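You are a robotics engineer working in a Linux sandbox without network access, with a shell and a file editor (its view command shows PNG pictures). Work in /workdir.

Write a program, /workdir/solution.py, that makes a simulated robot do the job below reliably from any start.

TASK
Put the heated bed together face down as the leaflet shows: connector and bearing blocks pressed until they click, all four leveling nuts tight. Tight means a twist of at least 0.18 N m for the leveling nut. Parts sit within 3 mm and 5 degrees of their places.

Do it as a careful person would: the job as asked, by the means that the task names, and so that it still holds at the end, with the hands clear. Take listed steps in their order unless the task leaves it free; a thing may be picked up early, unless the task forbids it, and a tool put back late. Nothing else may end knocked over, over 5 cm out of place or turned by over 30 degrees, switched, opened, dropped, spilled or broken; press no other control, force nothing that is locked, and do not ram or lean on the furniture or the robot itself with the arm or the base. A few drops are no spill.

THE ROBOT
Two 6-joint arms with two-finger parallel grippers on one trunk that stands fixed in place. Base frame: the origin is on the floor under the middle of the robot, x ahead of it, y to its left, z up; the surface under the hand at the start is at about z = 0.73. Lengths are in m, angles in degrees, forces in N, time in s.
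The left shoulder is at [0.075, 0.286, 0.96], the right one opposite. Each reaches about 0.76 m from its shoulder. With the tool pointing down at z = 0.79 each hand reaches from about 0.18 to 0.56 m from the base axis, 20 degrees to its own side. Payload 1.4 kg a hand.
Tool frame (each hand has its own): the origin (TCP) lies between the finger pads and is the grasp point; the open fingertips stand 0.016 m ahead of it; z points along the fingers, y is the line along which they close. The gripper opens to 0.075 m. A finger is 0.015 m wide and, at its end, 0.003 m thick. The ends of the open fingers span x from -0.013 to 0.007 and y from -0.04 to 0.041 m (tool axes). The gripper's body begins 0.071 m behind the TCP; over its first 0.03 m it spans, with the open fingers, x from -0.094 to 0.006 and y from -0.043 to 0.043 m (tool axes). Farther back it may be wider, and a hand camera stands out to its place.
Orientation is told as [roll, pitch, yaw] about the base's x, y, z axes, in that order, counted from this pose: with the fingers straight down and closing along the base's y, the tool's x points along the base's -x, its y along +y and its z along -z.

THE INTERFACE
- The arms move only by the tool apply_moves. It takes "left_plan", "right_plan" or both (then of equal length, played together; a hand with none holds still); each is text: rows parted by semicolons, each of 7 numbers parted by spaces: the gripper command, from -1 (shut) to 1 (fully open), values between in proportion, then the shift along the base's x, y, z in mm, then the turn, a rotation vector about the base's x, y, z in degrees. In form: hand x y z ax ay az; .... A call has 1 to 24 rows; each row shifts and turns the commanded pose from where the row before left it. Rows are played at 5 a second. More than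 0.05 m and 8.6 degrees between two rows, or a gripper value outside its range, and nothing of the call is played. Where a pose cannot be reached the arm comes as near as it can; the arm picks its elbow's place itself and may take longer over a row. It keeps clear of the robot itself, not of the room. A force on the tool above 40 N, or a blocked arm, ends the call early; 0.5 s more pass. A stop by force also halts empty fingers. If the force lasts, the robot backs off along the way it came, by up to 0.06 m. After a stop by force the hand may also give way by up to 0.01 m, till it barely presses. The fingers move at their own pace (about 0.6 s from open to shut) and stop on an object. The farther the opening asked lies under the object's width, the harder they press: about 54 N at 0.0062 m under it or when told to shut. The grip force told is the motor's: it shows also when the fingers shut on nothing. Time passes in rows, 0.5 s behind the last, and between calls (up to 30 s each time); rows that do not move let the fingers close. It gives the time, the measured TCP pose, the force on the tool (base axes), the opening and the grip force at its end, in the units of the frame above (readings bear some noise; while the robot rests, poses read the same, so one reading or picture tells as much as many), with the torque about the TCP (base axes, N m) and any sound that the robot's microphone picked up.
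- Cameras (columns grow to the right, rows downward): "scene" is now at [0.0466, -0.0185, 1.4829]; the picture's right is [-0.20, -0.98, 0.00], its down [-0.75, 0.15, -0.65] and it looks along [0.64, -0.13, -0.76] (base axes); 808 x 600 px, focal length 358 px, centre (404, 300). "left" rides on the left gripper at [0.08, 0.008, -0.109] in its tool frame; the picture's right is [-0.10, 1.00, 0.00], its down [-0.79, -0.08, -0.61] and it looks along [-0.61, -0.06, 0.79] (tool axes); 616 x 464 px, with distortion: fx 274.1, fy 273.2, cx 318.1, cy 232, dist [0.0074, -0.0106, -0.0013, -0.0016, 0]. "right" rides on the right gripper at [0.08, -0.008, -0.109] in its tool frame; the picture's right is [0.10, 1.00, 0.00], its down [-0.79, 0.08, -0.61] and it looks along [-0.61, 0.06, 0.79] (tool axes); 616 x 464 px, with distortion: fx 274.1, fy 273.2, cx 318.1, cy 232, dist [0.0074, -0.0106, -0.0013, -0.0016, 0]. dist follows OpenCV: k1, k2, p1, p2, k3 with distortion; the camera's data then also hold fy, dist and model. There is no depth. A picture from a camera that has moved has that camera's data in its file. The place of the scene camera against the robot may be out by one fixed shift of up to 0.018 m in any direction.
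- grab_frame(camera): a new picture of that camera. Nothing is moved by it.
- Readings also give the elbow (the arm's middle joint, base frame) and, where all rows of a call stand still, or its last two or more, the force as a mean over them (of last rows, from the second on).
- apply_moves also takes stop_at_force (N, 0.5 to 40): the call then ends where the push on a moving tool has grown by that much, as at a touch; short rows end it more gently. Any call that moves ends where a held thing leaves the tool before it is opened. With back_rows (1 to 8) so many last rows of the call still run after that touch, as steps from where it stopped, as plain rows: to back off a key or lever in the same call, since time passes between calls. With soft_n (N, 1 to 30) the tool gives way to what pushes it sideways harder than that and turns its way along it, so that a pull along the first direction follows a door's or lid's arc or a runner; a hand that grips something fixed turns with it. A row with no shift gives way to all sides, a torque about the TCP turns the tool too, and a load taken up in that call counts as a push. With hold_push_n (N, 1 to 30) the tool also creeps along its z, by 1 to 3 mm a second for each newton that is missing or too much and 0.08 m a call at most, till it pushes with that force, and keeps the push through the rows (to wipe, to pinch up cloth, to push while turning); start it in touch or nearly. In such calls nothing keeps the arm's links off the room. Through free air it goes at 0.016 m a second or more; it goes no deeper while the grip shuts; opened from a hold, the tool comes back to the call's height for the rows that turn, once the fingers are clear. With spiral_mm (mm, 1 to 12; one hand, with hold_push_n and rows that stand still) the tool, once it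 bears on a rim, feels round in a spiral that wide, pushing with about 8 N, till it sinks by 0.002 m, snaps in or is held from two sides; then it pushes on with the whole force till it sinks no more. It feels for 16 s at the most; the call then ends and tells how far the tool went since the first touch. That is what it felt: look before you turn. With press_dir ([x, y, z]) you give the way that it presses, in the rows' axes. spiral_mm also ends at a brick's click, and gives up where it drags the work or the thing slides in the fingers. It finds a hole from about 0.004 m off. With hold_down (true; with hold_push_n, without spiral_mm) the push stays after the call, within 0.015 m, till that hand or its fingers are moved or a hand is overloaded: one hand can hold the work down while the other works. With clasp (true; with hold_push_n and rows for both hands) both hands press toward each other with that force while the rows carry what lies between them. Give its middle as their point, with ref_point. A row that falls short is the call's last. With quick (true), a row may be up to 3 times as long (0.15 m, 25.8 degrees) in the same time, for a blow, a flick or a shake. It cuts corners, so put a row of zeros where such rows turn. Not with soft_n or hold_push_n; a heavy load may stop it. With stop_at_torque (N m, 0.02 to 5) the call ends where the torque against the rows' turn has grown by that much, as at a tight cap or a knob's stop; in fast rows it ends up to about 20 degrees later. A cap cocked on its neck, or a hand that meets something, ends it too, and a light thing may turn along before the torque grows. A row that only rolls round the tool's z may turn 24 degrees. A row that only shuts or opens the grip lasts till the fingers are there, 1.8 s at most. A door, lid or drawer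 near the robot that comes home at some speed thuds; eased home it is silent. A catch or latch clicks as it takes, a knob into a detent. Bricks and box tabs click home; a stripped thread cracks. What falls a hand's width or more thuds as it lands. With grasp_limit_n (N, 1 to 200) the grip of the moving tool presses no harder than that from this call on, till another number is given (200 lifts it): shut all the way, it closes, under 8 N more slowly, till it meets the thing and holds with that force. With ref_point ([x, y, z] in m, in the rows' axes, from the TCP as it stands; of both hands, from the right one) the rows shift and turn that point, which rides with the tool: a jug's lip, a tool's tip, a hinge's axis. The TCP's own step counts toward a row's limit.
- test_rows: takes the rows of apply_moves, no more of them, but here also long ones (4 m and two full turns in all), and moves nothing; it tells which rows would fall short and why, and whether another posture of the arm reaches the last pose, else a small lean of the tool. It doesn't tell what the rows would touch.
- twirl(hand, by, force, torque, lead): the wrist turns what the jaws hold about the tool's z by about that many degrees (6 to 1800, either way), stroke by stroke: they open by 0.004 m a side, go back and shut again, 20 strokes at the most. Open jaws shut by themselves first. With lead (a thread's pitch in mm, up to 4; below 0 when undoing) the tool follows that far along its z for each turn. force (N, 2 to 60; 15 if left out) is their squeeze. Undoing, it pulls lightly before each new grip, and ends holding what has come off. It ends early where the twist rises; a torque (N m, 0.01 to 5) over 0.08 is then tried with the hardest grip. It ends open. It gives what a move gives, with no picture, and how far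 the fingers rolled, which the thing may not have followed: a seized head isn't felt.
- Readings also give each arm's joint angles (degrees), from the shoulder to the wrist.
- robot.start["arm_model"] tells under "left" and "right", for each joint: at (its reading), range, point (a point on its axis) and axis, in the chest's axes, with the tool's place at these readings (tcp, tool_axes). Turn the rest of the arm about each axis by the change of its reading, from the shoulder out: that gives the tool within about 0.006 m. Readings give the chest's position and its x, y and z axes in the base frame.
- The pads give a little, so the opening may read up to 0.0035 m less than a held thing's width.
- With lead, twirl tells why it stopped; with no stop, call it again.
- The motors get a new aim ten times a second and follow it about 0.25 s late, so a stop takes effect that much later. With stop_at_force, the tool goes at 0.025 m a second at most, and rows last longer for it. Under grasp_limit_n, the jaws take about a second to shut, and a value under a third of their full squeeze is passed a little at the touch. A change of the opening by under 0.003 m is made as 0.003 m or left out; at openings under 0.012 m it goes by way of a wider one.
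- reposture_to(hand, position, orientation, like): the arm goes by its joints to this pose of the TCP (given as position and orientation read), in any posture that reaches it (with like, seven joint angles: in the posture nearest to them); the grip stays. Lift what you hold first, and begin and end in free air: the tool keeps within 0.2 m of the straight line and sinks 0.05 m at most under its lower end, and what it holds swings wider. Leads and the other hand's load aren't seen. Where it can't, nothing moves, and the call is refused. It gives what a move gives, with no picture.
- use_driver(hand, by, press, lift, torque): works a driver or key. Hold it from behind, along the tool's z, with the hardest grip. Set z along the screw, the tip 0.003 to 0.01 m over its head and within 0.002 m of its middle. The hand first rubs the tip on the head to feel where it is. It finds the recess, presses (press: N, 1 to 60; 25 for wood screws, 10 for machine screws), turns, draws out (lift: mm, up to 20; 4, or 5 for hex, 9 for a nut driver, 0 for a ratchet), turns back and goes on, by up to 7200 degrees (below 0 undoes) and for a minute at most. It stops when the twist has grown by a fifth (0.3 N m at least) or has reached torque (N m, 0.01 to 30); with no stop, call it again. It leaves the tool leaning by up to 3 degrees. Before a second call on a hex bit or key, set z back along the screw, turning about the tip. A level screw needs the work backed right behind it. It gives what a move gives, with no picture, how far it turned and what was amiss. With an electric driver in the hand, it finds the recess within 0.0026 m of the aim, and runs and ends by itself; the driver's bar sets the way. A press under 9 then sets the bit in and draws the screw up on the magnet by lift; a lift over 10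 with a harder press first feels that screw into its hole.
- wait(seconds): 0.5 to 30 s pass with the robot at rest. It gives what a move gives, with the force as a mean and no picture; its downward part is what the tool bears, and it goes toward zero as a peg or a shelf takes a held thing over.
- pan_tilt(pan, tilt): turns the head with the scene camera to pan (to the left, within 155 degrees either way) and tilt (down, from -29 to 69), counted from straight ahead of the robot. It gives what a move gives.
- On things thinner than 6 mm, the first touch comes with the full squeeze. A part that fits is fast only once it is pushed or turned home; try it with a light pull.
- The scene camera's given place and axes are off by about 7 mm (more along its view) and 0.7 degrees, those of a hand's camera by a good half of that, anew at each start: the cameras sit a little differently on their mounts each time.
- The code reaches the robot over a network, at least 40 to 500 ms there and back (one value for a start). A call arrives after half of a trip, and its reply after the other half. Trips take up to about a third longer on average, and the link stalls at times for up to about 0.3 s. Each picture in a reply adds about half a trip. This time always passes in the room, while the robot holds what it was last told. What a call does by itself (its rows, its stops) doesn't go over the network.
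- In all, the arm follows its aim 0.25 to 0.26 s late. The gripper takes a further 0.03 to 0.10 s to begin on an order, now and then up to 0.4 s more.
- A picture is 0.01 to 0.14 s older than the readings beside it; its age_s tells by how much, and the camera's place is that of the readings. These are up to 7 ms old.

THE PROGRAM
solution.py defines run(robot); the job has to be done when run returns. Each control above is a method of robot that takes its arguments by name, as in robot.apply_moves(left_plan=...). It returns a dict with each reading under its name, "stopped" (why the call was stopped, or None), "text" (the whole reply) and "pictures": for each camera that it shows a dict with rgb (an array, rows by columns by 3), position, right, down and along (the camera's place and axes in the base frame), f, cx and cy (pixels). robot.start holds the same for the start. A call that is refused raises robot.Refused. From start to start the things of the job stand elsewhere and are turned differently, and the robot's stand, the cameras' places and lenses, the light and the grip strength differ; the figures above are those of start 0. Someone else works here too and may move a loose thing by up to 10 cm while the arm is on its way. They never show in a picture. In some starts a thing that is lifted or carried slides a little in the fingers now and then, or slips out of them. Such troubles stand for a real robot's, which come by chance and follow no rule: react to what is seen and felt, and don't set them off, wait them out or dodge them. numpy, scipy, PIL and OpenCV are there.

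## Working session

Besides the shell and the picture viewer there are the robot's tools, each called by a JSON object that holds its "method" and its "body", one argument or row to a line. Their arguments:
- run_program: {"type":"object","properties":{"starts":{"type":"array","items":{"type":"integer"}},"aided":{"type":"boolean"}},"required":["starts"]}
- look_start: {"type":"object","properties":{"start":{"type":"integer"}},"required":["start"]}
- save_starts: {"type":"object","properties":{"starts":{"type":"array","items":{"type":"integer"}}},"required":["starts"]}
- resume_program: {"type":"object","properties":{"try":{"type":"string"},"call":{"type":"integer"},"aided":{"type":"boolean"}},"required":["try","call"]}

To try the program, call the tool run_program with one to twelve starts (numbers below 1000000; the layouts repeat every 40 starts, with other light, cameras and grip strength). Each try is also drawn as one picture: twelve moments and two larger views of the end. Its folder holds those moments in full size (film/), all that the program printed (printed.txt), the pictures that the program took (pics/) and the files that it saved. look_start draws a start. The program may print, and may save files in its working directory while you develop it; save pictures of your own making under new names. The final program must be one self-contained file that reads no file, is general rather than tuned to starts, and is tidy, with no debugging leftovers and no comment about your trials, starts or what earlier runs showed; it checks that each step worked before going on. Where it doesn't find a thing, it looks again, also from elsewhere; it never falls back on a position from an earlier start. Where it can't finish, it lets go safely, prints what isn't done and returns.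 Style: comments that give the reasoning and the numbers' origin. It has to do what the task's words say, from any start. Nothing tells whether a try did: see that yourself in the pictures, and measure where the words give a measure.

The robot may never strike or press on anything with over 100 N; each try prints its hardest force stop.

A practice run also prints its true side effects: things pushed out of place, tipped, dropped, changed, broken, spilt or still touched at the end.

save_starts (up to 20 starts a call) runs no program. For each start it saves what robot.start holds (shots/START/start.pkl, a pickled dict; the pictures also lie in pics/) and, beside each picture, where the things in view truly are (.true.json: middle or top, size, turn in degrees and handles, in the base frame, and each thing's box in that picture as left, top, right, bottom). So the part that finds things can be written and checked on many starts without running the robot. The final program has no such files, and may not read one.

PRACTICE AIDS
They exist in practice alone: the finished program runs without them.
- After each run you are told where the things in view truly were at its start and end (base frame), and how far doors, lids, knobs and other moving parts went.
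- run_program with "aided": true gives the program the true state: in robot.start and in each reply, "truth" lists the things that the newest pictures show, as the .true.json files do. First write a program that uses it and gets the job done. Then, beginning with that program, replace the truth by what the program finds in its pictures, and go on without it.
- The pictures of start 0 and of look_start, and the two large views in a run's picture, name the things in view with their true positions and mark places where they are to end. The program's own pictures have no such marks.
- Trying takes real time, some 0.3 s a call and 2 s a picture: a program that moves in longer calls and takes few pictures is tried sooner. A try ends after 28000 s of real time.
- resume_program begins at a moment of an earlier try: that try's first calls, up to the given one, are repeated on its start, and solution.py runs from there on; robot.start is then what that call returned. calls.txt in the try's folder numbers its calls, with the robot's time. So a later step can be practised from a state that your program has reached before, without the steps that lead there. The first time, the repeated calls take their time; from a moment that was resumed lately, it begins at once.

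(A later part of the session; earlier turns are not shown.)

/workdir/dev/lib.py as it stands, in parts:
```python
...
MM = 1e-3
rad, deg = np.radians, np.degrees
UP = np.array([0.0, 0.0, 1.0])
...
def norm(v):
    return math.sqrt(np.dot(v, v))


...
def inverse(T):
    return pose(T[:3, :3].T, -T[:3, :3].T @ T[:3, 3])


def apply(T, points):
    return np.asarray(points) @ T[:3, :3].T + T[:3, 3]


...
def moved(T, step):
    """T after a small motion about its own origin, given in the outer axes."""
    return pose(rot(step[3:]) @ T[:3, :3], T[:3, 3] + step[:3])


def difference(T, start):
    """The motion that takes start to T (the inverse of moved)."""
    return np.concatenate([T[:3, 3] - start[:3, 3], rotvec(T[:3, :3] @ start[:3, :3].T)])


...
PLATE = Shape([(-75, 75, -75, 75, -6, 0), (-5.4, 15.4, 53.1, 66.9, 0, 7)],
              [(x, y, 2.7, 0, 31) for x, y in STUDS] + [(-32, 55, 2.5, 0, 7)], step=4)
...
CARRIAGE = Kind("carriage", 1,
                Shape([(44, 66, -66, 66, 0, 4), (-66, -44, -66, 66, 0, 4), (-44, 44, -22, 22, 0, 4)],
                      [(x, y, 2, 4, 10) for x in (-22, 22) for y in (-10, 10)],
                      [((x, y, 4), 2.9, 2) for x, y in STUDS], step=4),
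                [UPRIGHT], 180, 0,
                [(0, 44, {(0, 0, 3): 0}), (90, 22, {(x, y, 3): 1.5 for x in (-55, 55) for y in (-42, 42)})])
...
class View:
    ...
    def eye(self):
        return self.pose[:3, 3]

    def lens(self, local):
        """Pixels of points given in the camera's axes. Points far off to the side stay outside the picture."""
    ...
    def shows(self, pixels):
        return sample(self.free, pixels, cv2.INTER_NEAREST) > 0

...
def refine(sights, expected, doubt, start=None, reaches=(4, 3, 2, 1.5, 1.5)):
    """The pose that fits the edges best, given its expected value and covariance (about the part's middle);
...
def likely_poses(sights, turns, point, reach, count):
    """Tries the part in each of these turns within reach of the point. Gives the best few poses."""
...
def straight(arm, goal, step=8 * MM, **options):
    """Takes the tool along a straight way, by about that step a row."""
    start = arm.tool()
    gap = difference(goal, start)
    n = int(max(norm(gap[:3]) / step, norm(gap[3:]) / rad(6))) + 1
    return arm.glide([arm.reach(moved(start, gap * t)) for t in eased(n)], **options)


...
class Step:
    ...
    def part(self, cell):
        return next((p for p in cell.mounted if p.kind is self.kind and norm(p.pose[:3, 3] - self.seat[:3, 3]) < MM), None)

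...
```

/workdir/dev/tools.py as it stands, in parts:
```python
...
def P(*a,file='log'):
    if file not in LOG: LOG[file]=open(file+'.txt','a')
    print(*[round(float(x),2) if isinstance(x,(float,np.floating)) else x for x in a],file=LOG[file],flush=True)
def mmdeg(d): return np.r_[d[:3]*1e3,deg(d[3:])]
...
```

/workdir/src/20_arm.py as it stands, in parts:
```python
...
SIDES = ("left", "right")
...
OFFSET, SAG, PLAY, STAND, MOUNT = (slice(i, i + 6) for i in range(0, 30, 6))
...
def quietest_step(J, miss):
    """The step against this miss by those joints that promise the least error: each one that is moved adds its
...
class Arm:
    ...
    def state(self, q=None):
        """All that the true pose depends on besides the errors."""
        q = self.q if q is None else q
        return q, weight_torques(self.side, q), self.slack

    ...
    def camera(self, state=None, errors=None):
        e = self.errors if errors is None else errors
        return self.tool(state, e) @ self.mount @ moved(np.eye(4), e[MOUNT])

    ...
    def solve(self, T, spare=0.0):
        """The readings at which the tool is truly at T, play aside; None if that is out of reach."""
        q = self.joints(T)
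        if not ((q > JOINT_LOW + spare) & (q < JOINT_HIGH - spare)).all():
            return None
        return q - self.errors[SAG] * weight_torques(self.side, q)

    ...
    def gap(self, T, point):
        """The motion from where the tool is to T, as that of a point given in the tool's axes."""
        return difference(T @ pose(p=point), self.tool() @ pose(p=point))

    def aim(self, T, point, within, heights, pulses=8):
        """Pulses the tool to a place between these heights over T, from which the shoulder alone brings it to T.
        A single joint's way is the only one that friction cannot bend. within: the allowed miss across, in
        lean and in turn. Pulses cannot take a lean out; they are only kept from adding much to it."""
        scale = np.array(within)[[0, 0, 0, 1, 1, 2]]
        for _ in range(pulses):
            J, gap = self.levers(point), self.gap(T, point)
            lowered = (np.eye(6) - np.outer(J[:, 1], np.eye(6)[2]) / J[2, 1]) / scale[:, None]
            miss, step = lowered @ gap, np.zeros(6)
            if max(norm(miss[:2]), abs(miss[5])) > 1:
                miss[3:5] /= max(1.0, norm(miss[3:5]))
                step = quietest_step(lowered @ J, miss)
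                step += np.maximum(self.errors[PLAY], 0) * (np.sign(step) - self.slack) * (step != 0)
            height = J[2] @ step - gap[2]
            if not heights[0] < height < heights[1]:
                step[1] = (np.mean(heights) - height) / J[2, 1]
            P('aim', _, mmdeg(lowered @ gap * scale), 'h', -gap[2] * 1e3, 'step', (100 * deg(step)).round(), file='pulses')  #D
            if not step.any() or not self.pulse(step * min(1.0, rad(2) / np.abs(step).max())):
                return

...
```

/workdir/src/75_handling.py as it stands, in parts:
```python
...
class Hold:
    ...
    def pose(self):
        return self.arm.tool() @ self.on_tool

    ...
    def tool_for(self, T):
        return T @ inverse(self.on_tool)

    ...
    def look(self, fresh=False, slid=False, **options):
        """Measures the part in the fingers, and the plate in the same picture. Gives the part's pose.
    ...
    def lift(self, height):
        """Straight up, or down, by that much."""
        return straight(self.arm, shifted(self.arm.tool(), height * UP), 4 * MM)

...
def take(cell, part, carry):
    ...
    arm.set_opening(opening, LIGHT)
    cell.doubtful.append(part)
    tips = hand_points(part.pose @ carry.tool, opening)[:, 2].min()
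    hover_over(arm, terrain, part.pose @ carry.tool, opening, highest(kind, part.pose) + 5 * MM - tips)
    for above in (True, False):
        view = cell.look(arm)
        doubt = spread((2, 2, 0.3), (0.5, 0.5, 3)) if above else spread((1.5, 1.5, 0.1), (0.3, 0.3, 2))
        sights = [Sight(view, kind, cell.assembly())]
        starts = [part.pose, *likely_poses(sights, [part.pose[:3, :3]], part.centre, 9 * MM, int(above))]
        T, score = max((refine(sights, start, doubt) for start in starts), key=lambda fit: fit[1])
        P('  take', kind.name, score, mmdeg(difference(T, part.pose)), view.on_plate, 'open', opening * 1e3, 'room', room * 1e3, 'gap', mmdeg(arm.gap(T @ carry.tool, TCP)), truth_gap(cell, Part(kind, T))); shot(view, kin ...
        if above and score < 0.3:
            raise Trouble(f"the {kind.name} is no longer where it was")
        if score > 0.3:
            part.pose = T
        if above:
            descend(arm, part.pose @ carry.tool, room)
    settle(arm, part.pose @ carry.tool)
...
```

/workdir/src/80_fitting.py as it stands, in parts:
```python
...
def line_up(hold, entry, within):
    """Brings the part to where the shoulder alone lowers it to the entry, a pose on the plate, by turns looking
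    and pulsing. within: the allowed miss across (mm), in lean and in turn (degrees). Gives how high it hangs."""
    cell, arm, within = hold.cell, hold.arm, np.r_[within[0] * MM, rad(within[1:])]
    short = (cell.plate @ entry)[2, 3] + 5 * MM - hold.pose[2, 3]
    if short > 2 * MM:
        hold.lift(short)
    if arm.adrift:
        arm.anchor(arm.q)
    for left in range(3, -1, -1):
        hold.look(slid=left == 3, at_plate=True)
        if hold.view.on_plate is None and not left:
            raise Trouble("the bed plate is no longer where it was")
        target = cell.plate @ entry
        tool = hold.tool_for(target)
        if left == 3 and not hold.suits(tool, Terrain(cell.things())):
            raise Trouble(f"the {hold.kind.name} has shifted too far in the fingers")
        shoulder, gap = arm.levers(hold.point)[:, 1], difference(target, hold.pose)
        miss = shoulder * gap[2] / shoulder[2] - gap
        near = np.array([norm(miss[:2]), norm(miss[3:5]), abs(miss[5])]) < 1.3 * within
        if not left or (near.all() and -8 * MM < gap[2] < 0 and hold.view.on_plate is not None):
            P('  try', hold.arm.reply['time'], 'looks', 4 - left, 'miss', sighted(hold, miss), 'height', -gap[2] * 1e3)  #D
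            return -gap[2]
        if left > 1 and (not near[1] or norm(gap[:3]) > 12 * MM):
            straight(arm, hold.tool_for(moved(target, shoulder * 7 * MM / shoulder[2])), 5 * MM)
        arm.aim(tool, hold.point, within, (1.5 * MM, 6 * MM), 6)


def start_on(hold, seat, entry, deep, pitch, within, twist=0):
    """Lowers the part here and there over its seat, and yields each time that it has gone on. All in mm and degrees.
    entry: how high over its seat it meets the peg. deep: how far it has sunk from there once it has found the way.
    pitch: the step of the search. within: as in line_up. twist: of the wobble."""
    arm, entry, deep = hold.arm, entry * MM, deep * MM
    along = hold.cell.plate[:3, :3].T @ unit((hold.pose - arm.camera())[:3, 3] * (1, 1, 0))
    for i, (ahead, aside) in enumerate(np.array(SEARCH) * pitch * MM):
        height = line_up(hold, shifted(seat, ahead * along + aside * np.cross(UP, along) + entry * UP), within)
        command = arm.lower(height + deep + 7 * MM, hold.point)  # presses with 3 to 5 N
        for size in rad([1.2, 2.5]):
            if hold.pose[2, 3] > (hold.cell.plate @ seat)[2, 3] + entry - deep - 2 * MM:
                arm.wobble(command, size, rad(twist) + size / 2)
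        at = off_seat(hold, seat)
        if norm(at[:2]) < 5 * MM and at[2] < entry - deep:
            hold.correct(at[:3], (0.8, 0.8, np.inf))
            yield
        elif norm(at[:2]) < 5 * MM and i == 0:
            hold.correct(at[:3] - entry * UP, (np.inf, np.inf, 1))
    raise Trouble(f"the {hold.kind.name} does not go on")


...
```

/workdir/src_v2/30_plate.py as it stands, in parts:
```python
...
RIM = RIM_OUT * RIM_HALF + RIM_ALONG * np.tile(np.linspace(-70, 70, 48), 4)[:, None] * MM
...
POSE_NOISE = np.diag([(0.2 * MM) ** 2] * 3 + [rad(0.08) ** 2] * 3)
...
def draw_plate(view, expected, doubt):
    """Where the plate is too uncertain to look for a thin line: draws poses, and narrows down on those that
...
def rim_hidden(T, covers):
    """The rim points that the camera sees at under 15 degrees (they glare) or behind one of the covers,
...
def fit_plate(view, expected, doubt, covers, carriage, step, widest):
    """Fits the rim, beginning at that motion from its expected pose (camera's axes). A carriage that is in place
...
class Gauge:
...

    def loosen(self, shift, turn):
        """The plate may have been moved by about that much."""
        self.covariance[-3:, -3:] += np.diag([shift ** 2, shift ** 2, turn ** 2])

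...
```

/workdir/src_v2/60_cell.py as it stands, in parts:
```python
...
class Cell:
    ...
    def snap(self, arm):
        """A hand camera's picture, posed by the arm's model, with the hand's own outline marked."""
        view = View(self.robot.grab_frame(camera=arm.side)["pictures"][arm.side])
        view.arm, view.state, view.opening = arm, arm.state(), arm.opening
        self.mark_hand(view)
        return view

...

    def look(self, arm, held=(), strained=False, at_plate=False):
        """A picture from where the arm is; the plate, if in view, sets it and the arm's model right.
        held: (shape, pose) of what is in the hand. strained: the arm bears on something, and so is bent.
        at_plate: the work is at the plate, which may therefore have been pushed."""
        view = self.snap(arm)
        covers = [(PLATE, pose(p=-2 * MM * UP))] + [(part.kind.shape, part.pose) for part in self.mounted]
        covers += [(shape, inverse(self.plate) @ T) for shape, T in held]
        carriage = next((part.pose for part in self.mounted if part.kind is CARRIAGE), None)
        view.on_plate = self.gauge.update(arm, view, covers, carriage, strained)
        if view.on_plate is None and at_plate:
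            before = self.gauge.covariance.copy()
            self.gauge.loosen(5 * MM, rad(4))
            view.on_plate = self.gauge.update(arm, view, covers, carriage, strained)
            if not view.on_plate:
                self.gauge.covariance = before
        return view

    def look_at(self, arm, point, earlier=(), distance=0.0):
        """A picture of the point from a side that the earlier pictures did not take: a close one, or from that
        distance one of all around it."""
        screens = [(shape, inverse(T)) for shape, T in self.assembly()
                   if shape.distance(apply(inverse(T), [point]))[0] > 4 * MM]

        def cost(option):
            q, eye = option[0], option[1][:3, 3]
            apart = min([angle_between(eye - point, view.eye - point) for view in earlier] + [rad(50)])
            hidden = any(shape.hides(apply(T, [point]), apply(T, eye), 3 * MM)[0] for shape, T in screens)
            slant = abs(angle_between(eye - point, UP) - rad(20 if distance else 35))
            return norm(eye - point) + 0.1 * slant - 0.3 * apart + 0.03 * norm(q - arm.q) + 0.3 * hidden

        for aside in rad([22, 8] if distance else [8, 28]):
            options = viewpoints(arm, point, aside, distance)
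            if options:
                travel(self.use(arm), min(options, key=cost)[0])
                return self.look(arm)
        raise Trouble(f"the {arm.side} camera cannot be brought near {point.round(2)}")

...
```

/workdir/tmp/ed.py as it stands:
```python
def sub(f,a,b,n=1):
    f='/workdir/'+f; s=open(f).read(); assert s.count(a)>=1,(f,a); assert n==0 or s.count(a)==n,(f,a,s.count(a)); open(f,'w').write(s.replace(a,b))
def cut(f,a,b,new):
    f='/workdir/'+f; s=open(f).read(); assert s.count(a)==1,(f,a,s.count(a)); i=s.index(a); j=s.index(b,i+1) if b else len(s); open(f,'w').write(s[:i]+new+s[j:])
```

View /workdir/tmp/m.jpg

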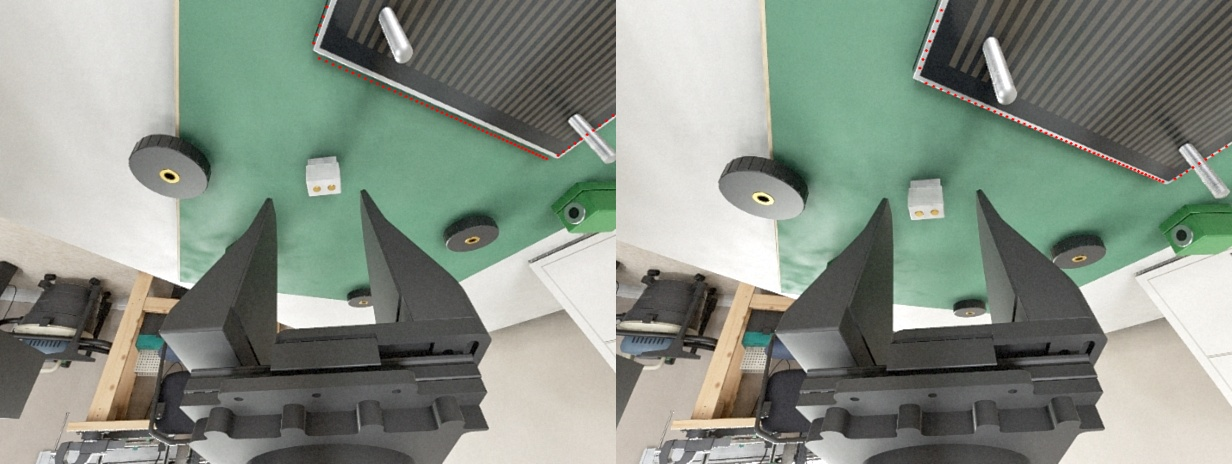

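```bash
cd /workdir; for r in runs/024* runs/025*; do echo $r $(wc -l < $r/gauge.txt); awk '{s=($3=="S"); i=s?5:4; if ($(i+1) < 0.93*$(i+2)) print}' $r/gauge.txt | cut -c1-120 | head -30; done
```

```text
runs/024_start21 62
right 83.9  False 181 167 181 blur 2.99 chi 2.63 [ 0.5  0.2 -0.1 -0.3  0.1  0.1]
right 189.2  False 126 106 125 blur 0.63 chi 4.09 [-0.   0.4  0.3  0.  -0.  -0. ]
right 203.9  False 150 129 150 blur 0.54 chi 4.11 [-0.1 -0.2  0.5  0.1 -0.  -0. ]
right 206.8  False 126 108 125 blur 0.55 chi 8.51 [-0.7  0.6 -0.3 -0.  -0.1 -0.1]
right 218.6  False 104 62 104 blur 0.53 chi 1.95 [-0.6  0.1  0.5  0.  -0.1 -0. ]
runs/024_start33 64
left 16.5  False 169 147 178 blur 8.01 chi 4.7 [ 5.1  9.8  2.1 -0.4 -0.4 -0.7]
left 20.6  False 172 133 168 blur 3.32 chi 6.26 [ 1.6  0.8 -3.  -0.4 -0.1  0.2]
left 33.0  False 192 170 192 blur 1.58 chi 10.06 [-0.9 -1.1 -1.8 -0.  -0.1 -0. ]
left 36.5  False 176 142 176 blur 0.81 chi 2.22 [ 0.1  0.5 -0.1 -0.1 -0.   0. ]
right 59.0  False 176 165 184 blur 30.46 chi 2.62 [-11.   -5.9 -10.6   1.9   0.6  -0.1]
right 63.2  False 164 137 164 blur 5.56 chi 4.15 [-0.1  2.2  1.1 -0.9 -0.1  0.1]
right 66.8  False 158 142 158 blur 2.82 chi 5.03 [-1.1 -0.5  2.1  0.   0.1 -0.3]
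right 70.6  False 184 152 182 blur 1.91 chi 50.09 [ 3.9 -3.6  4.5  1.   0.6  0.5]
right 77.9  False 149 134 149 blur 1.39 chi 2.88 [ 0.5  0.6 -0.2 -0.2  0.2  0. ]
right 81.9  False 192 157 192 blur 0.72 chi 13.79 [ 1.   0.5 -0.6 -0.1  0.2 -0.1]
right 84.9  False 159 124 159 blur 0.74 chi 4.72 [ 0.3 -0.6  0.2  0.1  0.  -0. ]
right 88.9  False 192 177 192 blur 0.79 chi 6.34 [ 1.   0.2  0.7 -0.1  0.   0. ]
right 92.8  False 170 158 171 blur 0.68 chi 12.39 [ 0.9 -0.8 -0.2  0.1  0.1  0. ]
left 54.6  False 184 170 185 blur 28.24 chi 0.01 [ 0.6  0.8 -0.2 -0.2  0.1 -0. ]
left 54.6  False 179 148 178 blur 8.15 chi 0.18 [ 0.1 -0.8  0.3 -0.  -0.   0.1]
left 54.6  False 170 133 168 blur 3.19 chi 0.91 [ 0.4 -0.2 -1.1 -0.  -0.1  0.1]
left 54.6  False 192 170 192 blur 1.53 chi 7.54 [-1.7 -0.7 -0.7  0.1 -0.1 -0. ]
left 54.6  False 187 145 187 blur 0.82 chi 1.68 [-0.2  0.4  0.  -0.1 -0.   0. ]
right 92.8  False 192 171 192 blur 31.77 chi 0.04 [-0.3  0.5 -0.2  0.2 -0.1 -0.1]
right 92.8  False 179 148 178 blur 5.71 chi 1.7 [-1.   0.  -0.3 -0.5 -0.1  0.1]
right 92.8  False 178 163 179 blur 2.86 chi 7.11 [ 1.3 -0.6  2.3  0.3  0.1 -0.4]
right 92.8  False 192 162 192 blur 1.88 chi 41.57 [ 4.2 -1.3  4.7  0.6  0.7  0.6]
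right 92.8  False 147 134 149 blur 1.37 chi 6.98 [ 1.8  1.5  0.1 -0.3  0.3  0. ]
right 92.8  False 192 157 192 blur 0.72 chi 11.78 [ 0.7  0.4 -0.4 -0.1  0.1 -0.2]
right 92.8  False 159 124 159 blur 0.74 chi 3.29 [ 0.4 -0.5 -0.   0.1  0.  -0. ]
right 92.8  False 192 177 192 blur 0.79 chi 7.04 [ 0.8  0.2  0.9 -0.1  0.   0. ]
right 116.8  False 120 105 120 blur 0.62 chi 4.48 [ 0.4  1.1 -0.1 -0.2  0.1  0. ]
right 123.0  False 159 145 157 blur 0.61 chi 43.67 [-0.6 -1.7 -1.9  0.3  0.  -0. ]
left 140.0  False 121 109 121 blur 0.6 chi 3.35 [-0.3  0.3 -0.4  0.1 -0.1 -0.1]
left 166.2  False 108 95 108 blur 0.54 chi 2.04 [ 0.1  0.   0.3  0.   0.  -0. ]
runs/024_start39 70
left 20.9  False 136 123 135 blur 3.44 chi 2.93 [ 1.6 -1.7 -0.9  0.2 -0.1 -0.1]
left 26.1  False 175 159 178 blur 3.01 chi 2.38 [-1.1  1.2  1.  -0.2 -0.2 -0.4]
left 29.5  False 168 153 167 blur 1.42 chi 4.17 [ 1.9 -1.9  0.6  0.2  0.2  0.2]
left 41.1  False 140 127 139 blur 0.71 chi 2.13 [ 0.5  0.   0.1  0.   0.  -0. ]
right 55.8  False 163 136 166 blur 5.76 chi 4.97 [ 4.8 -7.4 -4.2  0.2  0.5  0.8]
right 63.0  False 173 151 172 blur 1.5 chi 23.79 [4.2 0.9 3.  0.1 0.3 0.2]
right 70.0  False 192 176 192 blur 1.36 chi 11.47 [-2.2 -0.4 -0.9  0.2 -0.1 -0.3]
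right 73.2  False 186 169 186 blur 0.87 chi 8.75 [ 1.  -0.3  0.4  0.1  0.1 -0.2]
right 78.0  False 157 144 157 blur 0.88 chi 1.09 [ 0.4  0.  -0.7  0.1  0.1  0. ]
right 82.0  False 158 139 162 blur 0.86 chi 11.12 [-0.6  1.3  1.3 -0.2 -0.  -0. ]
left 48.1  False 157 138 156 blur 3.51 chi 0.25 [ 0.7  0.2  0.1 -0.1 -0.1 -0. ]
left 48.1  False 179 159 178 blur 2.81 chi 1.03 [-1.5 -0.7 -0.8  0.1 -0.1 -0.2]
left 48.1  False 168 153 167 blur 1.43 chi 1.64 [ 0.6 -1.  -0.4  0.2  0.  -0. ]
left 48.1  False 152 138 153 blur 0.7 chi 1.08 [0.4 0.2 0.  0.  0.  0. ]
right 85.8  False 181 149 181 blur 5.98 chi 0.87 [-0.6  0.7 -2.6 -0.1  0.  -0. ]
right 85.8  False 187 161 186 blur 1.48 chi 17.14 [ 2.8  1.3  2.6  0.2  0.2 -0.1]
right 85.8  False 192 176 192 blur 1.3 chi 10.87 [-2.2  0.4  0.2 -0.1 -0.  -0.2]
right 85.8  False 186 169 186 blur 0.85 chi 9.31 [ 0.9  0.2  0.6 -0.   0.  -0.2]
right 85.8  False 156 144 157 blur 0.87 chi 1.09 [ 0.3  0.4 -0.3  0.   0.1  0. ]
right 85.8  False 159 139 162 blur 0.86 chi 11.68 [-1.   0.9  1.5 -0.2 -0.1 -0. ]
right 178.2  False 75 69 75 blur 0.63 chi 13.87 [-0.9  1.7  1.3 -0.1 -0.2  0.1]
right 205.4  False 45 40 44 blur 0.55 chi 4.34 [-0.9 -0.2  0.9  0.1 -0.1  0. ]
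right 209.5  False 76 68 74 blur 0.58 chi 15.27 [ 1.1  0.  -1.7  0.   0.3 -0. ]
left 273.0  False 109 65 110 blur 0.71 chi 27.67 [ 0.9  0.8  0.5 -0.1  0.  -0.1]
right 303.4  False 176 163 178 blur 0.73 chi 45.8 [ 1.1  0.6  1.4  0.2  0.1 -0.1]
runs/024_start8 64
left 13.2  False 134 117 135 blur 6.23 chi 2.25 [-1.  -2.8  0.   0.2 -0.4 -0.2]
left 19.8  False 138 121 136 blur 2.36 chi 7.56 [-1.1 -2.7 -1.4  0.1 -0.1 -0.1]
right 57.2  False 192 178 192 blur 4.74 chi 10.06 [5.8 1.3 7.2 0.1 0.4 0.1]
right 60.7  False 176 163 176 blur 2.46 chi 7.66 [-1.2 -0.6  1.1 -0.3  0.  -0.2]
right 78.3  False 142 125 142 blur 0.67 chi 3.34 [ 0.1  0.3  0.1 -0.  -0.  -0.1]
right 81.8  False 157 122 157 blur 0.63 chi 15.54 [-1.1 -1.  -0.6  0.  -0.2  0. ]
left 45.1  False 155 135 155 blur 5.95 chi 0.08 [ 0.4  0.   0.1 -0.  -0.1 -0.1]
left 45.1  False 137 122 136 blur 2.34 chi 1.02 [-0.8 -0.6 -0.4 -0.  -0.  -0.1]
right 81.8  False 192 178 192 blur 4.54 chi 0.47 [-0.  -0.1  0.1 -0.   0.  -0.2]
right 81.8  False 192 176 192 blur 2.46 chi 6.17 [ 0.  -1.   0.4 -0.2  0.  -0.1]
right 81.8  False 192 178 192 blur 1.19 chi 9.06 [ 1.3  0.6 -1.7  0.   0.1  0.2]
right 81.8  False 142 125 142 blur 0.67 chi 7.04 [ 0.5  0.5  0.1 -0.   0.  -0.1]
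right 81.8  False 172 128 171 blur 0.63 chi 12.68 [-1.  -0.5 -0.6 -0.  -0.2  0. ]
left 149.7  False 61 56 63 blur 0.59 chi 15.25 [ 0.6 -1.4  0.9  0.2  0.2  0.1]
right 180.0  False 95 87 94 blur 0.72 chi 32.13 [ 1.5 -0.1 -0.3  0.1  0.1 -0.1]
right 198.0  False 65 58 65 blur 0.53 chi 0.67 [ 0.3  0.2 -0.3 -0.   0.1 -0. ]
right 201.0  False 60 37 60 blur 0.59 chi 0.67 [-0.3  0.1 -0.3 -0.  -0.1 -0. ]
right 214.4  False 99 68 99 blur 0.53 chi 1.96 [-0.6  0.3  0.4 -0.  -0.1  0. ]
left 224.9  False 98 64 98 blur 0.71 chi 31.08 [ 0.8  0.2  0.8 -0.   0.  -0.2]
runs/025_start21 157
right 82.1  False 182 168 182 blur 5.82 chi 0.63 [-0.1 -0.1 -0.2 -0.3 -0.   0.1]
right 188.4  False 124 106 124 blur 0.54 chi 7.5 [ 0.   0.5  0.6  0.  -0.  -0.1]
right 201.4  False 130 119 130 blur 0.56 chi 1.06 [ 0. -0.  0.  0. -0. -0.]
right 215.9  False 104 62 104 blur 0.53 chi 2.43 [-0.6 -0.2  0.6  0.  -0.1 -0. ]
left 283.8  False 108 99 108 blur 0.89 chi 1.81 [-0.1  0.2  0.3 -0.1 -0.1  0. ]
left 288.4 S False 103 91 104 blur 3.93 chi 0.33 [ 0.6  0.3 -0.1 -0.1 -0.1  0.1]
left 290.0 S False 102 87 101 blur 4.01 chi 0.39 [ 0.7 -0.1  0.2 -0.1 -0.1  0. ]
right 310.6  False 41 14 41 blur 1.44 chi 3.19 [-0.3  0.5  0.2 -0.  -0.  -0. ]
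left 475.6  False 41 13 41 blur 1.02 chi 0.83 [-0.2 -0.  -0.2  0.  -0.  -0. ]
right 565.5  False 73 61 73 blur 1.43 chi 34.14 [-0.8  0.1 -1.   0.2 -0.2 -0. ]
right 568.3  False 41 37 41 blur 1.5 chi 10.13 [ 0.4  0.6 -0.2  0.1  0.   0.1]
right 572.5  False 41 38 41 blur 1.45 chi 6.57 [ 0.5  0.2 -0.3  0.1  0.   0.1]
right 735.1  False 77 69 76 blur 1.22 chi 60.0 [-1.1  0.1 -1.4  0.2 -0.3 -0.2]
right 737.7  False 43 39 43 blur 1.32 chi 8.4 [ 0.4  0.3 -0.1  0.1 -0.1  0.1]
right 740.7  False 43 39 43 blur 1.31 chi 3.89 [ 0.3  0.2 -0.1  0.1 -0.   0.1]
left 830.6  False 75 62 75 blur 1.12 chi 7.95 [-0.4  0.5 -0.2  0.  -0.1 -0.1]
left 833.3  False 43 29 43 blur 1.19 chi 1.2 [ 0.2  0.1 -0.   0.   0.  -0. ]
left 836.3  False 43 29 43 blur 1.16 chi 1.35 [ 0.2  0.  -0.1  0.  -0.   0. ]
left 841.4  False 74 63 74 blur 1.05 chi 2.33 [-0.   0.1 -0.2  0.1 -0.1  0. ]
runs/025_start33 172
left 16.6  False 168 146 177 blur 8.03 chi 4.76 [ 4.3  9.5  1.  -0.4 -0.5 -0.6]
left 20.5  False 176 139 173 blur 3.34 chi 8.82 [ 2.4  2.3 -2.9 -0.5 -0.2  0.3]
left 32.7  False 192 166 192 blur 1.37 chi 11.74 [-0.6 -1.4 -2.3 -0.   0.  -0.1]
left 36.1  False 176 142 176 blur 0.81 chi 7.28 [ 0.1  1.3  0.1 -0.2  0.1 -0. ]
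left 46.2  False 122 112 121 blur 0.98 chi 3.78 [ 0.7 -0.9 -0.5  0.1  0.1  0.1]
right 58.7  False 176 165 188 blur 30.48 chi 3.01 [-13.5  -7.7 -13.3   1.9   0.2   0.2]
right 62.9  False 165 139 163 blur 5.64 chi 4.28 [ 1.8  5.1  2.2 -0.9  0.  -0.1]
right 66.5  False 161 146 159 blur 2.85 chi 9.27 [-2.4 -0.9  2.  -0.1  0.  -0.2]
right 70.3  False 185 153 184 blur 1.89 chi 38.96 [ 4.1 -3.2  4.   0.9  0.4  0.5]
right 77.8  False 152 137 151 blur 1.39 chi 2.83 [ 1.6 -0.1 -0.6 -0.1  0.2  0.1]
right 81.9  False 192 154 192 blur 0.72 chi 16.73 [ 1.7  0.4 -0.3 -0.   0.2 -0. ]
right 84.9  False 159 123 159 blur 0.74 chi 13.91 [ 0.8 -0.4  0.8  0.1 -0.   0. ]
right 92.7  False 168 154 168 blur 0.67 chi 1.37 [ 0.  -0.3  0.2  0.  -0.   0. ]
left 54.3  False 186 171 185 blur 28.2 chi 0.01 [ 0.6  0.8  0.3 -0.2  0.  -0. ]
left 54.3  False 177 146 177 blur 8.18 chi 0.94 [-0.2 -0.9 -0.6  0.  -0.1  0.2]
left 54.3  False 173 140 173 blur 3.2 chi 1.4 [ 1.   0.9 -1.1 -0.1 -0.1  0. ]
left 54.3  False 192 168 192 blur 1.33 chi 9.04 [-1.4 -1.2 -1.5  0.1 -0.  -0.1]
left 54.3  False 187 148 186 blur 0.81 chi 4.47 [-0.   1.   0.1 -0.2  0.1  0. ]
left 54.3  False 122 112 121 blur 0.95 chi 6.54 [ 0.8 -0.8 -0.8  0.2  0.1  0.1]
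right 92.7  False 192 167 192 blur 31.96 chi 0.04 [-0.6  0.4 -0.3  0.2 -0.1 -0.1]
right 92.7  False 179 152 179 blur 5.77 chi 2.56 [-0.7  0.7 -0.3 -0.6 -0.1 -0.1]
right 92.7  False 179 165 178 blur 2.89 chi 7.81 [ 1.4 -1.7  2.8  0.4  0.2 -0.1]
right 92.7  False 192 160 192 blur 1.86 chi 38.52 [ 4.  -0.5  4.6  0.6  0.6  0.5]
right 92.7  False 150 137 151 blur 1.38 chi 6.22 [ 2.6  0.9 -0.4 -0.3  0.3  0.1]
right 92.7  False 192 153 192 blur 0.72 chi 17.32 [ 1.5  0.2 -0.2  0.   0.2 -0.1]
right 92.7  False 159 123 159 blur 0.74 chi 8.42 [ 0.7 -0.2  0.4  0.1  0.  -0. ]
right 116.7  False 120 107 122 blur 0.62 chi 7.81 [ 1.   1.3 -0.1 -0.2  0.1  0. ]
left 139.8  False 120 109 121 blur 0.62 chi 4.19 [-0.6  0.1 -0.7  0.1 -0.2 -0.1]
left 149.2  False 101 92 100 blur 0.63 chi 2.98 [ 0.6  0.2  0.2 -0.1  0.1  0. ]
left 165.7  False 111 98 111 blur 0.55 chi 2.53 [ 0.1  0.2  0.3 -0.   0.  -0. ]
runs/025_start39 215
left 20.9  False 135 123 135 blur 3.43 chi 3.06 [ 1.6 -2.  -0.5  0.1  0.1 -0.3]
left 26.1  False 174 158 179 blur 3.05 chi 7.66 [-0.7  3.2  2.  -0.5 -0.3 -0.5]
left 29.6  False 166 152 165 blur 1.42 chi 5.3 [ 2.  -1.4  1.2 -0.   0.2  0.3]
left 41.4  False 141 129 141 blur 0.71 chi 2.1 [ 0.4 -0.3 -0.   0.1  0.  -0. ]
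right 52.4  False 139 122 134 blur 27.88 chi 6.75 [-1.3  5.3  0.1  1.5  1.5 -4.8]
right 56.1  False 161 138 166 blur 5.78 chi 5.14 [ 5.4 -7.5 -3.2  0.1  0.6  0.8]
right 63.4  False 169 154 172 blur 1.5 chi 11.39 [ 3.2  0.4  1.5 -0.1  0.2  0.2]
right 70.5  False 192 177 192 blur 1.27 chi 11.85 [-1.8 -0.7 -1.1  0.3 -0.1 -0.1]
right 73.7  False 191 174 191 blur 0.86 chi 5.05 [ 1.  -0.1  0.5 -0.   0.  -0.1]
right 78.5  False 155 140 155 blur 0.94 chi 1.53 [-0.3 -0.9 -0.4  0.1 -0.  -0.1]
right 82.5  False 162 142 167 blur 0.85 chi 16.74 [-0.   1.5  1.2 -0.1  0.1 -0.1]
left 48.5  False 156 135 155 blur 3.51 chi 0.88 [ 0.7  0.4  0.5 -0.2  0.1 -0.1]
left 48.5  False 178 158 179 blur 2.84 chi 2.51 [-2.3  0.7 -0.  -0.2 -0.2 -0.3]
left 48.5  False 166 152 165 blur 1.43 chi 0.9 [ 0.7 -0.6  0.1  0.1  0.1  0.1]
left 48.5  False 153 138 153 blur 0.7 chi 1.24 [ 0.3 -0.3 -0.   0.1  0.  -0. ]
right 86.3  False 180 149 179 blur 6.01 chi 0.95 [ 0.3  1.1 -1.5 -0.2  0.2 -0. ]
right 86.3  False 186 162 185 blur 1.48 chi 8.75 [ 2.3  1.   1.8  0.1  0.1 -0. ]
right 86.3  False 192 176 192 blur 1.21 chi 7.45 [-1.6 -0.2 -0.2  0.1 -0.  -0. ]
right 86.3  False 190 173 191 blur 0.83 chi 6.08 [ 0.7  0.4  0.5 -0.1 -0.  -0.1]
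right 86.3  False 155 141 155 blur 0.92 chi 1.3 [-0.7 -0.6 -0.2  0.1 -0.  -0. ]
right 86.3  False 163 142 167 blur 0.85 chi 13.89 [-0.4  1.   1.3 -0.   0.  -0.1]
right 208.8  False 76 69 76 blur 0.58 chi 1.42 [ 0.   0.5 -0.4 -0.   0.1  0.1]
left 270.1  False 111 64 111 blur 0.72 chi 33.89 [ 1.   0.8  0.6 -0.1  0.  -0.1]
left 331.1  False 88 44 88 blur 1.01 chi 10.91 [-0.9 -0.4  0.4  0.  -0.  -0. ]
left 334.2  False 75 48 75 blur 0.96 chi 1.07 [ 0.1 -0.2 -0.1  0.1 -0.   0. ]
left 338.1  False 74 66 73 blur 0.95 chi 16.7 [ 0.6 -0.  -1.   0.1 -0.  -0. ]
left 345.9 S False 76 69 76 blur 5.79 chi 1.51 [ 0.9 -1.1 -0.7  0.2  0.2 -0.2]
left 347.6  False 76 69 76 blur 1.33 chi 12.99 [ 0.6  0.5 -0.8  0.  -0.  -0.1]
left 349.0  False 76 69 76 blur 0.93 chi 2.59 [ 0.3 -0.2 -0.4  0.  -0.   0. ]
right 431.3  False 84 79 85 blur 0.54 chi 2.3 [ 0.2 -0.2 -0.2  0.   0.1 -0. ]
runs/025_start8 202
left 13.2  False 134 110 135 blur 6.23 chi 2.13 [-1.  -2.7  0.   0.1 -0.4 -0.1]
left 19.9  False 138 122 136 blur 2.38 chi 7.47 [-0.9 -2.7 -1.5  0.1 -0.1 -0. ]
right 78.2  False 141 124 142 blur 0.66 chi 4.64 [ 0.5  0.4  0.2 -0.   0.  -0. ]
right 81.7  False 156 139 157 blur 0.59 chi 12.57 [-0.8 -0.9 -0.5  0.  -0.1  0. ]
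left 45.2  False 154 131 155 blur 5.96 chi 0.05 [ 0.5 -0.2  0.  -0.  -0.   0. ]
left 45.2  False 136 122 136 blur 2.36 chi 0.98 [-0.5 -0.7 -0.6  0.  -0.  -0. ]
right 81.7  False 192 178 192 blur 2.43 chi 5.11 [ 0.  -1.1 -0.3 -0.2 -0.  -0.1]
right 81.7  False 142 124 142 blur 0.66 chi 10.1 [ 0.7  0.5 -0.1 -0.   0.  -0. ]
right 81.7  False 171 139 172 blur 0.59 chi 12.55 [-0.9 -0.8 -0.5 -0.  -0.2  0. ]
left 158.9  False 113 104 113 blur 0.55 chi 0.89 [ 0.2 -0.1  0.3  0.   0.1  0. ]
right 179.6  False 96 88 95 blur 0.71 chi 10.16 [ 0.7  0.  -0.2  0.1  0.  -0.1]
right 183.6  False 141 127 140 blur 0.55 chi 6.02 [-0.3  0.5  0.4  0.  -0.1  0.1]
right 198.4  False 65 56 66 blur 0.55 chi 1.64 [ 0.7 -0.1 -0.4 -0.   0.1 -0. ]
right 201.4  False 61 31 61 blur 0.58 chi 2.32 [-0.3  0.6 -0.4 -0.  -0.1 -0.1]
right 214.7  False 97 69 96 blur 0.54 chi 3.68 [-0.7  1.   0.3 -0.1 -0.1  0.1]
left 225.6  False 98 63 97 blur 0.7 chi 35.02 [ 0.9  0.4  0.8 -0.1  0.1 -0.2]
left 430.7  False 59 7 59 blur 0.89 chi 3.17 [ 0.4  0.2 -0.2 -0.   0.   0.1]
left 440.1  False 59 48 59 blur 0.94 chi 6.67 [ 0.1  0.5  0.4 -0.  -0.1  0.1]
left 479.2  False 79 15 79 blur 0.99 chi 0.46 [-0.1  0.1  0.  -0.   0.  -0.1]
left 594.2  False 84 61 85 blur 1.02 chi 22.37 [ 0.6  0.7 -0.4  0.   0.  -0.1]
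left 603.9  False 83 58 85 blur 0.95 chi 50.95 [ 1.2 -0.4 -0.3  0.   0.4 -0. ]
left 738.3  False 85 77 83 blur 1.54 chi 47.45 [ 0.7  1.4  0.1 -0.2  0.  -0.1]
left 774.1  False 58 52 57 blur 0.86 chi 3.02 [-0.1 -0.3 -0.3  0.  -0.   0. ]
left 910.2  False 130 107 131 blur 1.1 chi 4.27 [-0.2  0.3  0.2  0.1 -0.1  0.1]
left 919.8  False 125 100 128 blur 0.73 chi 28.91 [-0.2  0.3  0.8  0.  -0.2  0.3]
left 929.3  False 122 85 125 blur 0.68 chi 36.41 [ 0.8  0.4  0.7 -0.2 -0.1  0.3]
left 958.0  False 128 48 129 blur 0.73 chi 10.31 [ 0.3 -0.6 -0.3 -0.1  0.1  0.1]
left 967.6  False 125 114 126 blur 0.76 chi 6.58 [-0.   0.3  0.3  0.   0.3 -0.1]
left 986.3  False 137 102 137 blur 1.07 chi 25.52 [-0.6 -0.2  0.7  0.3 -0.   0.2]
left 1024.5  False 131 103 131 blur 1.08 chi 7.77 [ 0.7  0.3  0.1  0.2 -0.2  0.1]
```

```bash
cd /workdir; cp -r src src_v3; cat > tmp/e1.py <<'E'
exec(open('/workdir/tmp/ed.py').read())
cut('src/30_plate.py','    def loosen(self, shift, turn):',None,'''    @staticmethod
    def push(shift, turn):
        return np.diag(np.r_[np.zeros(60), shift, shift, turn] ** 2)

    def loosen(self, shift, turn):
        """The plate may have been moved by about that much."""
        self.covariance = self.covariance + self.push(shift, turn)

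    def update(self, arm, view, covers=(), carriage=None, strained=False, at_plate=False):
        """Learns from a hand camera's picture and sets the picture's pose. Gives the number of edge points that
        were used: 0 if too few are in view, None if the plate is not where it should be.
        strained: the arm bears on something and is bent, so only the picture's pose is set.
        at_plate: the work is at the plate, which may therefore have been pushed."""
        def seen_from_camera(change):
            plate = moved(self.plate, np.array([change[-3], change[-2], 0, 0, 0, change[-1]]))
            return inverse(arm.camera(view.state, arm.errors + change[:30])) @ plate

        expected = seen_from_camera(np.zeros(33))
        view.pose = self.plate @ inverse(expected)
        in_view = (view.shows(view.lens(apply(expected, RIM))) & ~rim_hidden(expected, covers)).sum()
        if carriage is not None:
            in_view += view.shows(view.lens(apply(expected @ carriage, CARRIAGE.shape.points))).sum() // 5
        if in_view < 30 or norm(expected[:3, 3]) > 0.5:
            return 0
        first = 30 * SIDES.index(arm.side)
        C = np.zeros((6, 63))
        C[:, np.r_[first:first + 30, 60:63]] = np.transpose(
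            [difference(seen_from_camera(change), expected) for change in np.eye(33) * 1e-6]) / 1e-6
        lever = np.eye(6)  # the camera's own small turns show as shifts of the plate
        lever[:3, 3:] = np.cross(expected[:3, 3] - (0, 0, 0.13), np.eye(3))
        noise = lever @ POSE_NOISE @ lever.T * (60 if strained else 1)

        # Where the picture does not fit well, two more stories are tried, each at a price in edge points: the swing
        # joint, which no weight loads, has coasted across its play; or the plate has been pushed.
        stories, best = [(0, self.covariance, np.zeros(6))], (np.inf,)
        if arm.calibrated and not strained:
            stories.append((5, self.covariance, -C[:, first] * arm.errors[PLAY][0]))
        if at_plate:
            stories.append((7, self.covariance + self.push(5 * MM, rad(4)), np.zeros(6)))
        for price, prior, coast in stories:
            doubt = C @ prior @ C.T + noise + 2 * np.outer(coast, coast)
            blur = math.sqrt(np.trace(doubt[:3, :3])) * view.focal[0] / norm(expected[:3, 3])  # in pixels
            for drawn in (False, True)[:1 + (blur > 5)]:
                if best[0] > price + 8:
                    start = draw_plate(view, expected, doubt) if drawn else np.zeros(6)
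                    step, left, agree, visible = fit_plate(view, expected, doubt, covers, carriage, start,
                                                           np.clip(4 * blur, 4, 10))
                    surprise = step @ np.linalg.solve(doubt, step)
                    P(arm.side, arm.reply['time'], 'S' * strained, carriage is not None, in_view, agree, visible, 'blur', blur, 'chi', surprise, mmdeg(step), price, 'drawn' * drawn, file='gauge')  #D
                    if agree >= max(0.5 * visible, 15) and surprise < 90:
                        cost = price + surprise / 3 + max(in_view, visible) - agree
                        best = min(best, (cost, prior, coast, doubt, step, left, agree), key=lambda b: b[0])
        if not np.isfinite(best[0]):
            return None
        _, prior, coast, doubt, step, left, agree = best
        if not strained:
            gain = prior @ C.T @ np.linalg.inv(doubt)
            change, covariance, slack = gain @ step, prior - gain @ (doubt - left) @ gain.T, view.state[2]
            self.covariance = (covariance + covariance.T) / 2
            for i, side in enumerate(SIDES):
                self.arms[side].errors += change[30 * i:30 * i + 30]
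            slack[0] = np.clip(slack[0] + 2 * coast @ np.linalg.solve(doubt, step), -1, 1)
            self.plate = moved(self.plate, np.array([change[-3], change[-2], 0, 0, 0, change[-1]]))
        view.pose = self.plate @ inverse(moved(expected, step))
        return agree
''')
cut('src/60_cell.py','    def look(self, arm, held=()','    def look_at(','''    def look(self, arm, held=(), **options):
        """A picture from where the arm is; the plate, if in view, sets it and the arm's model right.
        held: (shape, pose) of what is in the hand."""
        view = self.snap(arm)
        covers = [(PLATE, pose(p=-2 * MM * UP))] + [(part.kind.shape, part.pose) for part in self.mounted]
        covers += [(shape, inverse(self.plate) @ T) for shape, T in held]
        carriage = next((part.pose for part in self.mounted if part.kind is CARRIAGE), None)
        view.on_plate = self.gauge.update(arm, view, covers, carriage, **options)
        return view

''')
cut('src/20_arm.py','''            if max(norm(miss[:2]), abs(miss[5])) > 1:''','''            P('aim', _''','''            # Long pulses stray, also downwards, so they are made higher up.
            low, high = np.add(heights, np.clip(0.7 * (norm(miss[:2]) * scale[0] - 3 * MM), 0, 8 * MM))
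            if max(norm(miss[:2]), abs(miss[5])) > 1 and -gap[2] > low - 2.5 * MM:
                miss[3:5] /= max(1.0, norm(miss[3:5]))
                step = quietest_step(lowered @ J, miss)
                step += np.maximum(self.errors[PLAY], 0) * (np.sign(step) - self.slack) * (step != 0)
            height = J[2] @ step - gap[2]
            if not low < height < high:
                step[1] = ((low + high) / 2 - height) / J[2, 1]
''')
cut('src/80_fitting.py','''        if left > 1 and (not near[1] or norm(gap[:3]) > 12 * MM):''','''def start_on''','''        if left > 1 and (not near[1] or norm(gap[:3]) > 25 * MM):
            # A glide strays by up to a centimetre, so it keeps well above the pegs.
            if -gap[2] < 10 * MM:
                hold.lift(gap[2] + 14 * MM)
            straight(arm, hold.tool_for(moved(target, shoulder * 14 * MM / shoulder[2])), 5 * MM)
        arm.aim(tool, hold.point, within, (1.5 * MM, 6 * MM), 7)


''')
sub('src/75_handling.py','''        starts = [part.pose, *likely_poses(sights, [part.pose[:3, :3]], part.centre, 9 * MM, int(above))]''','''        starts = [part.pose, *likely_poses(sights, [part.pose[:3, :3]], part.centre, (9 if above else 5) * MM, 1)]''')
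sub('src/75_handling.py','''        T, score = max((refine(sights, start, doubt) for start in starts), key=lambda fit: fit[1])''','''        (T, score), other = (refine(sights, start, doubt) for start in starts)
        T, score = other if other[1] > score + 0.05 else (T, score)''')
E
python3 tmp/e1.py; python3 build.py tools full; grep -n "calibrated" src/*.py
```

```text
built 2571 lines; long: [2146, 2264, 2327, 2456]
src/20_arm.py:126:        self.sounds, self.calibrated, self.adrift = [], False, False
src/30_plate.py:186:        if arm.calibrated and not strained:
src/60_cell.py:55:            view.cover(apply(view.tool, finger(view.opening, side) * MM), 3 if view.arm.calibrated else 14)
src/60_cell.py:103:            arm.calibrated = True
```

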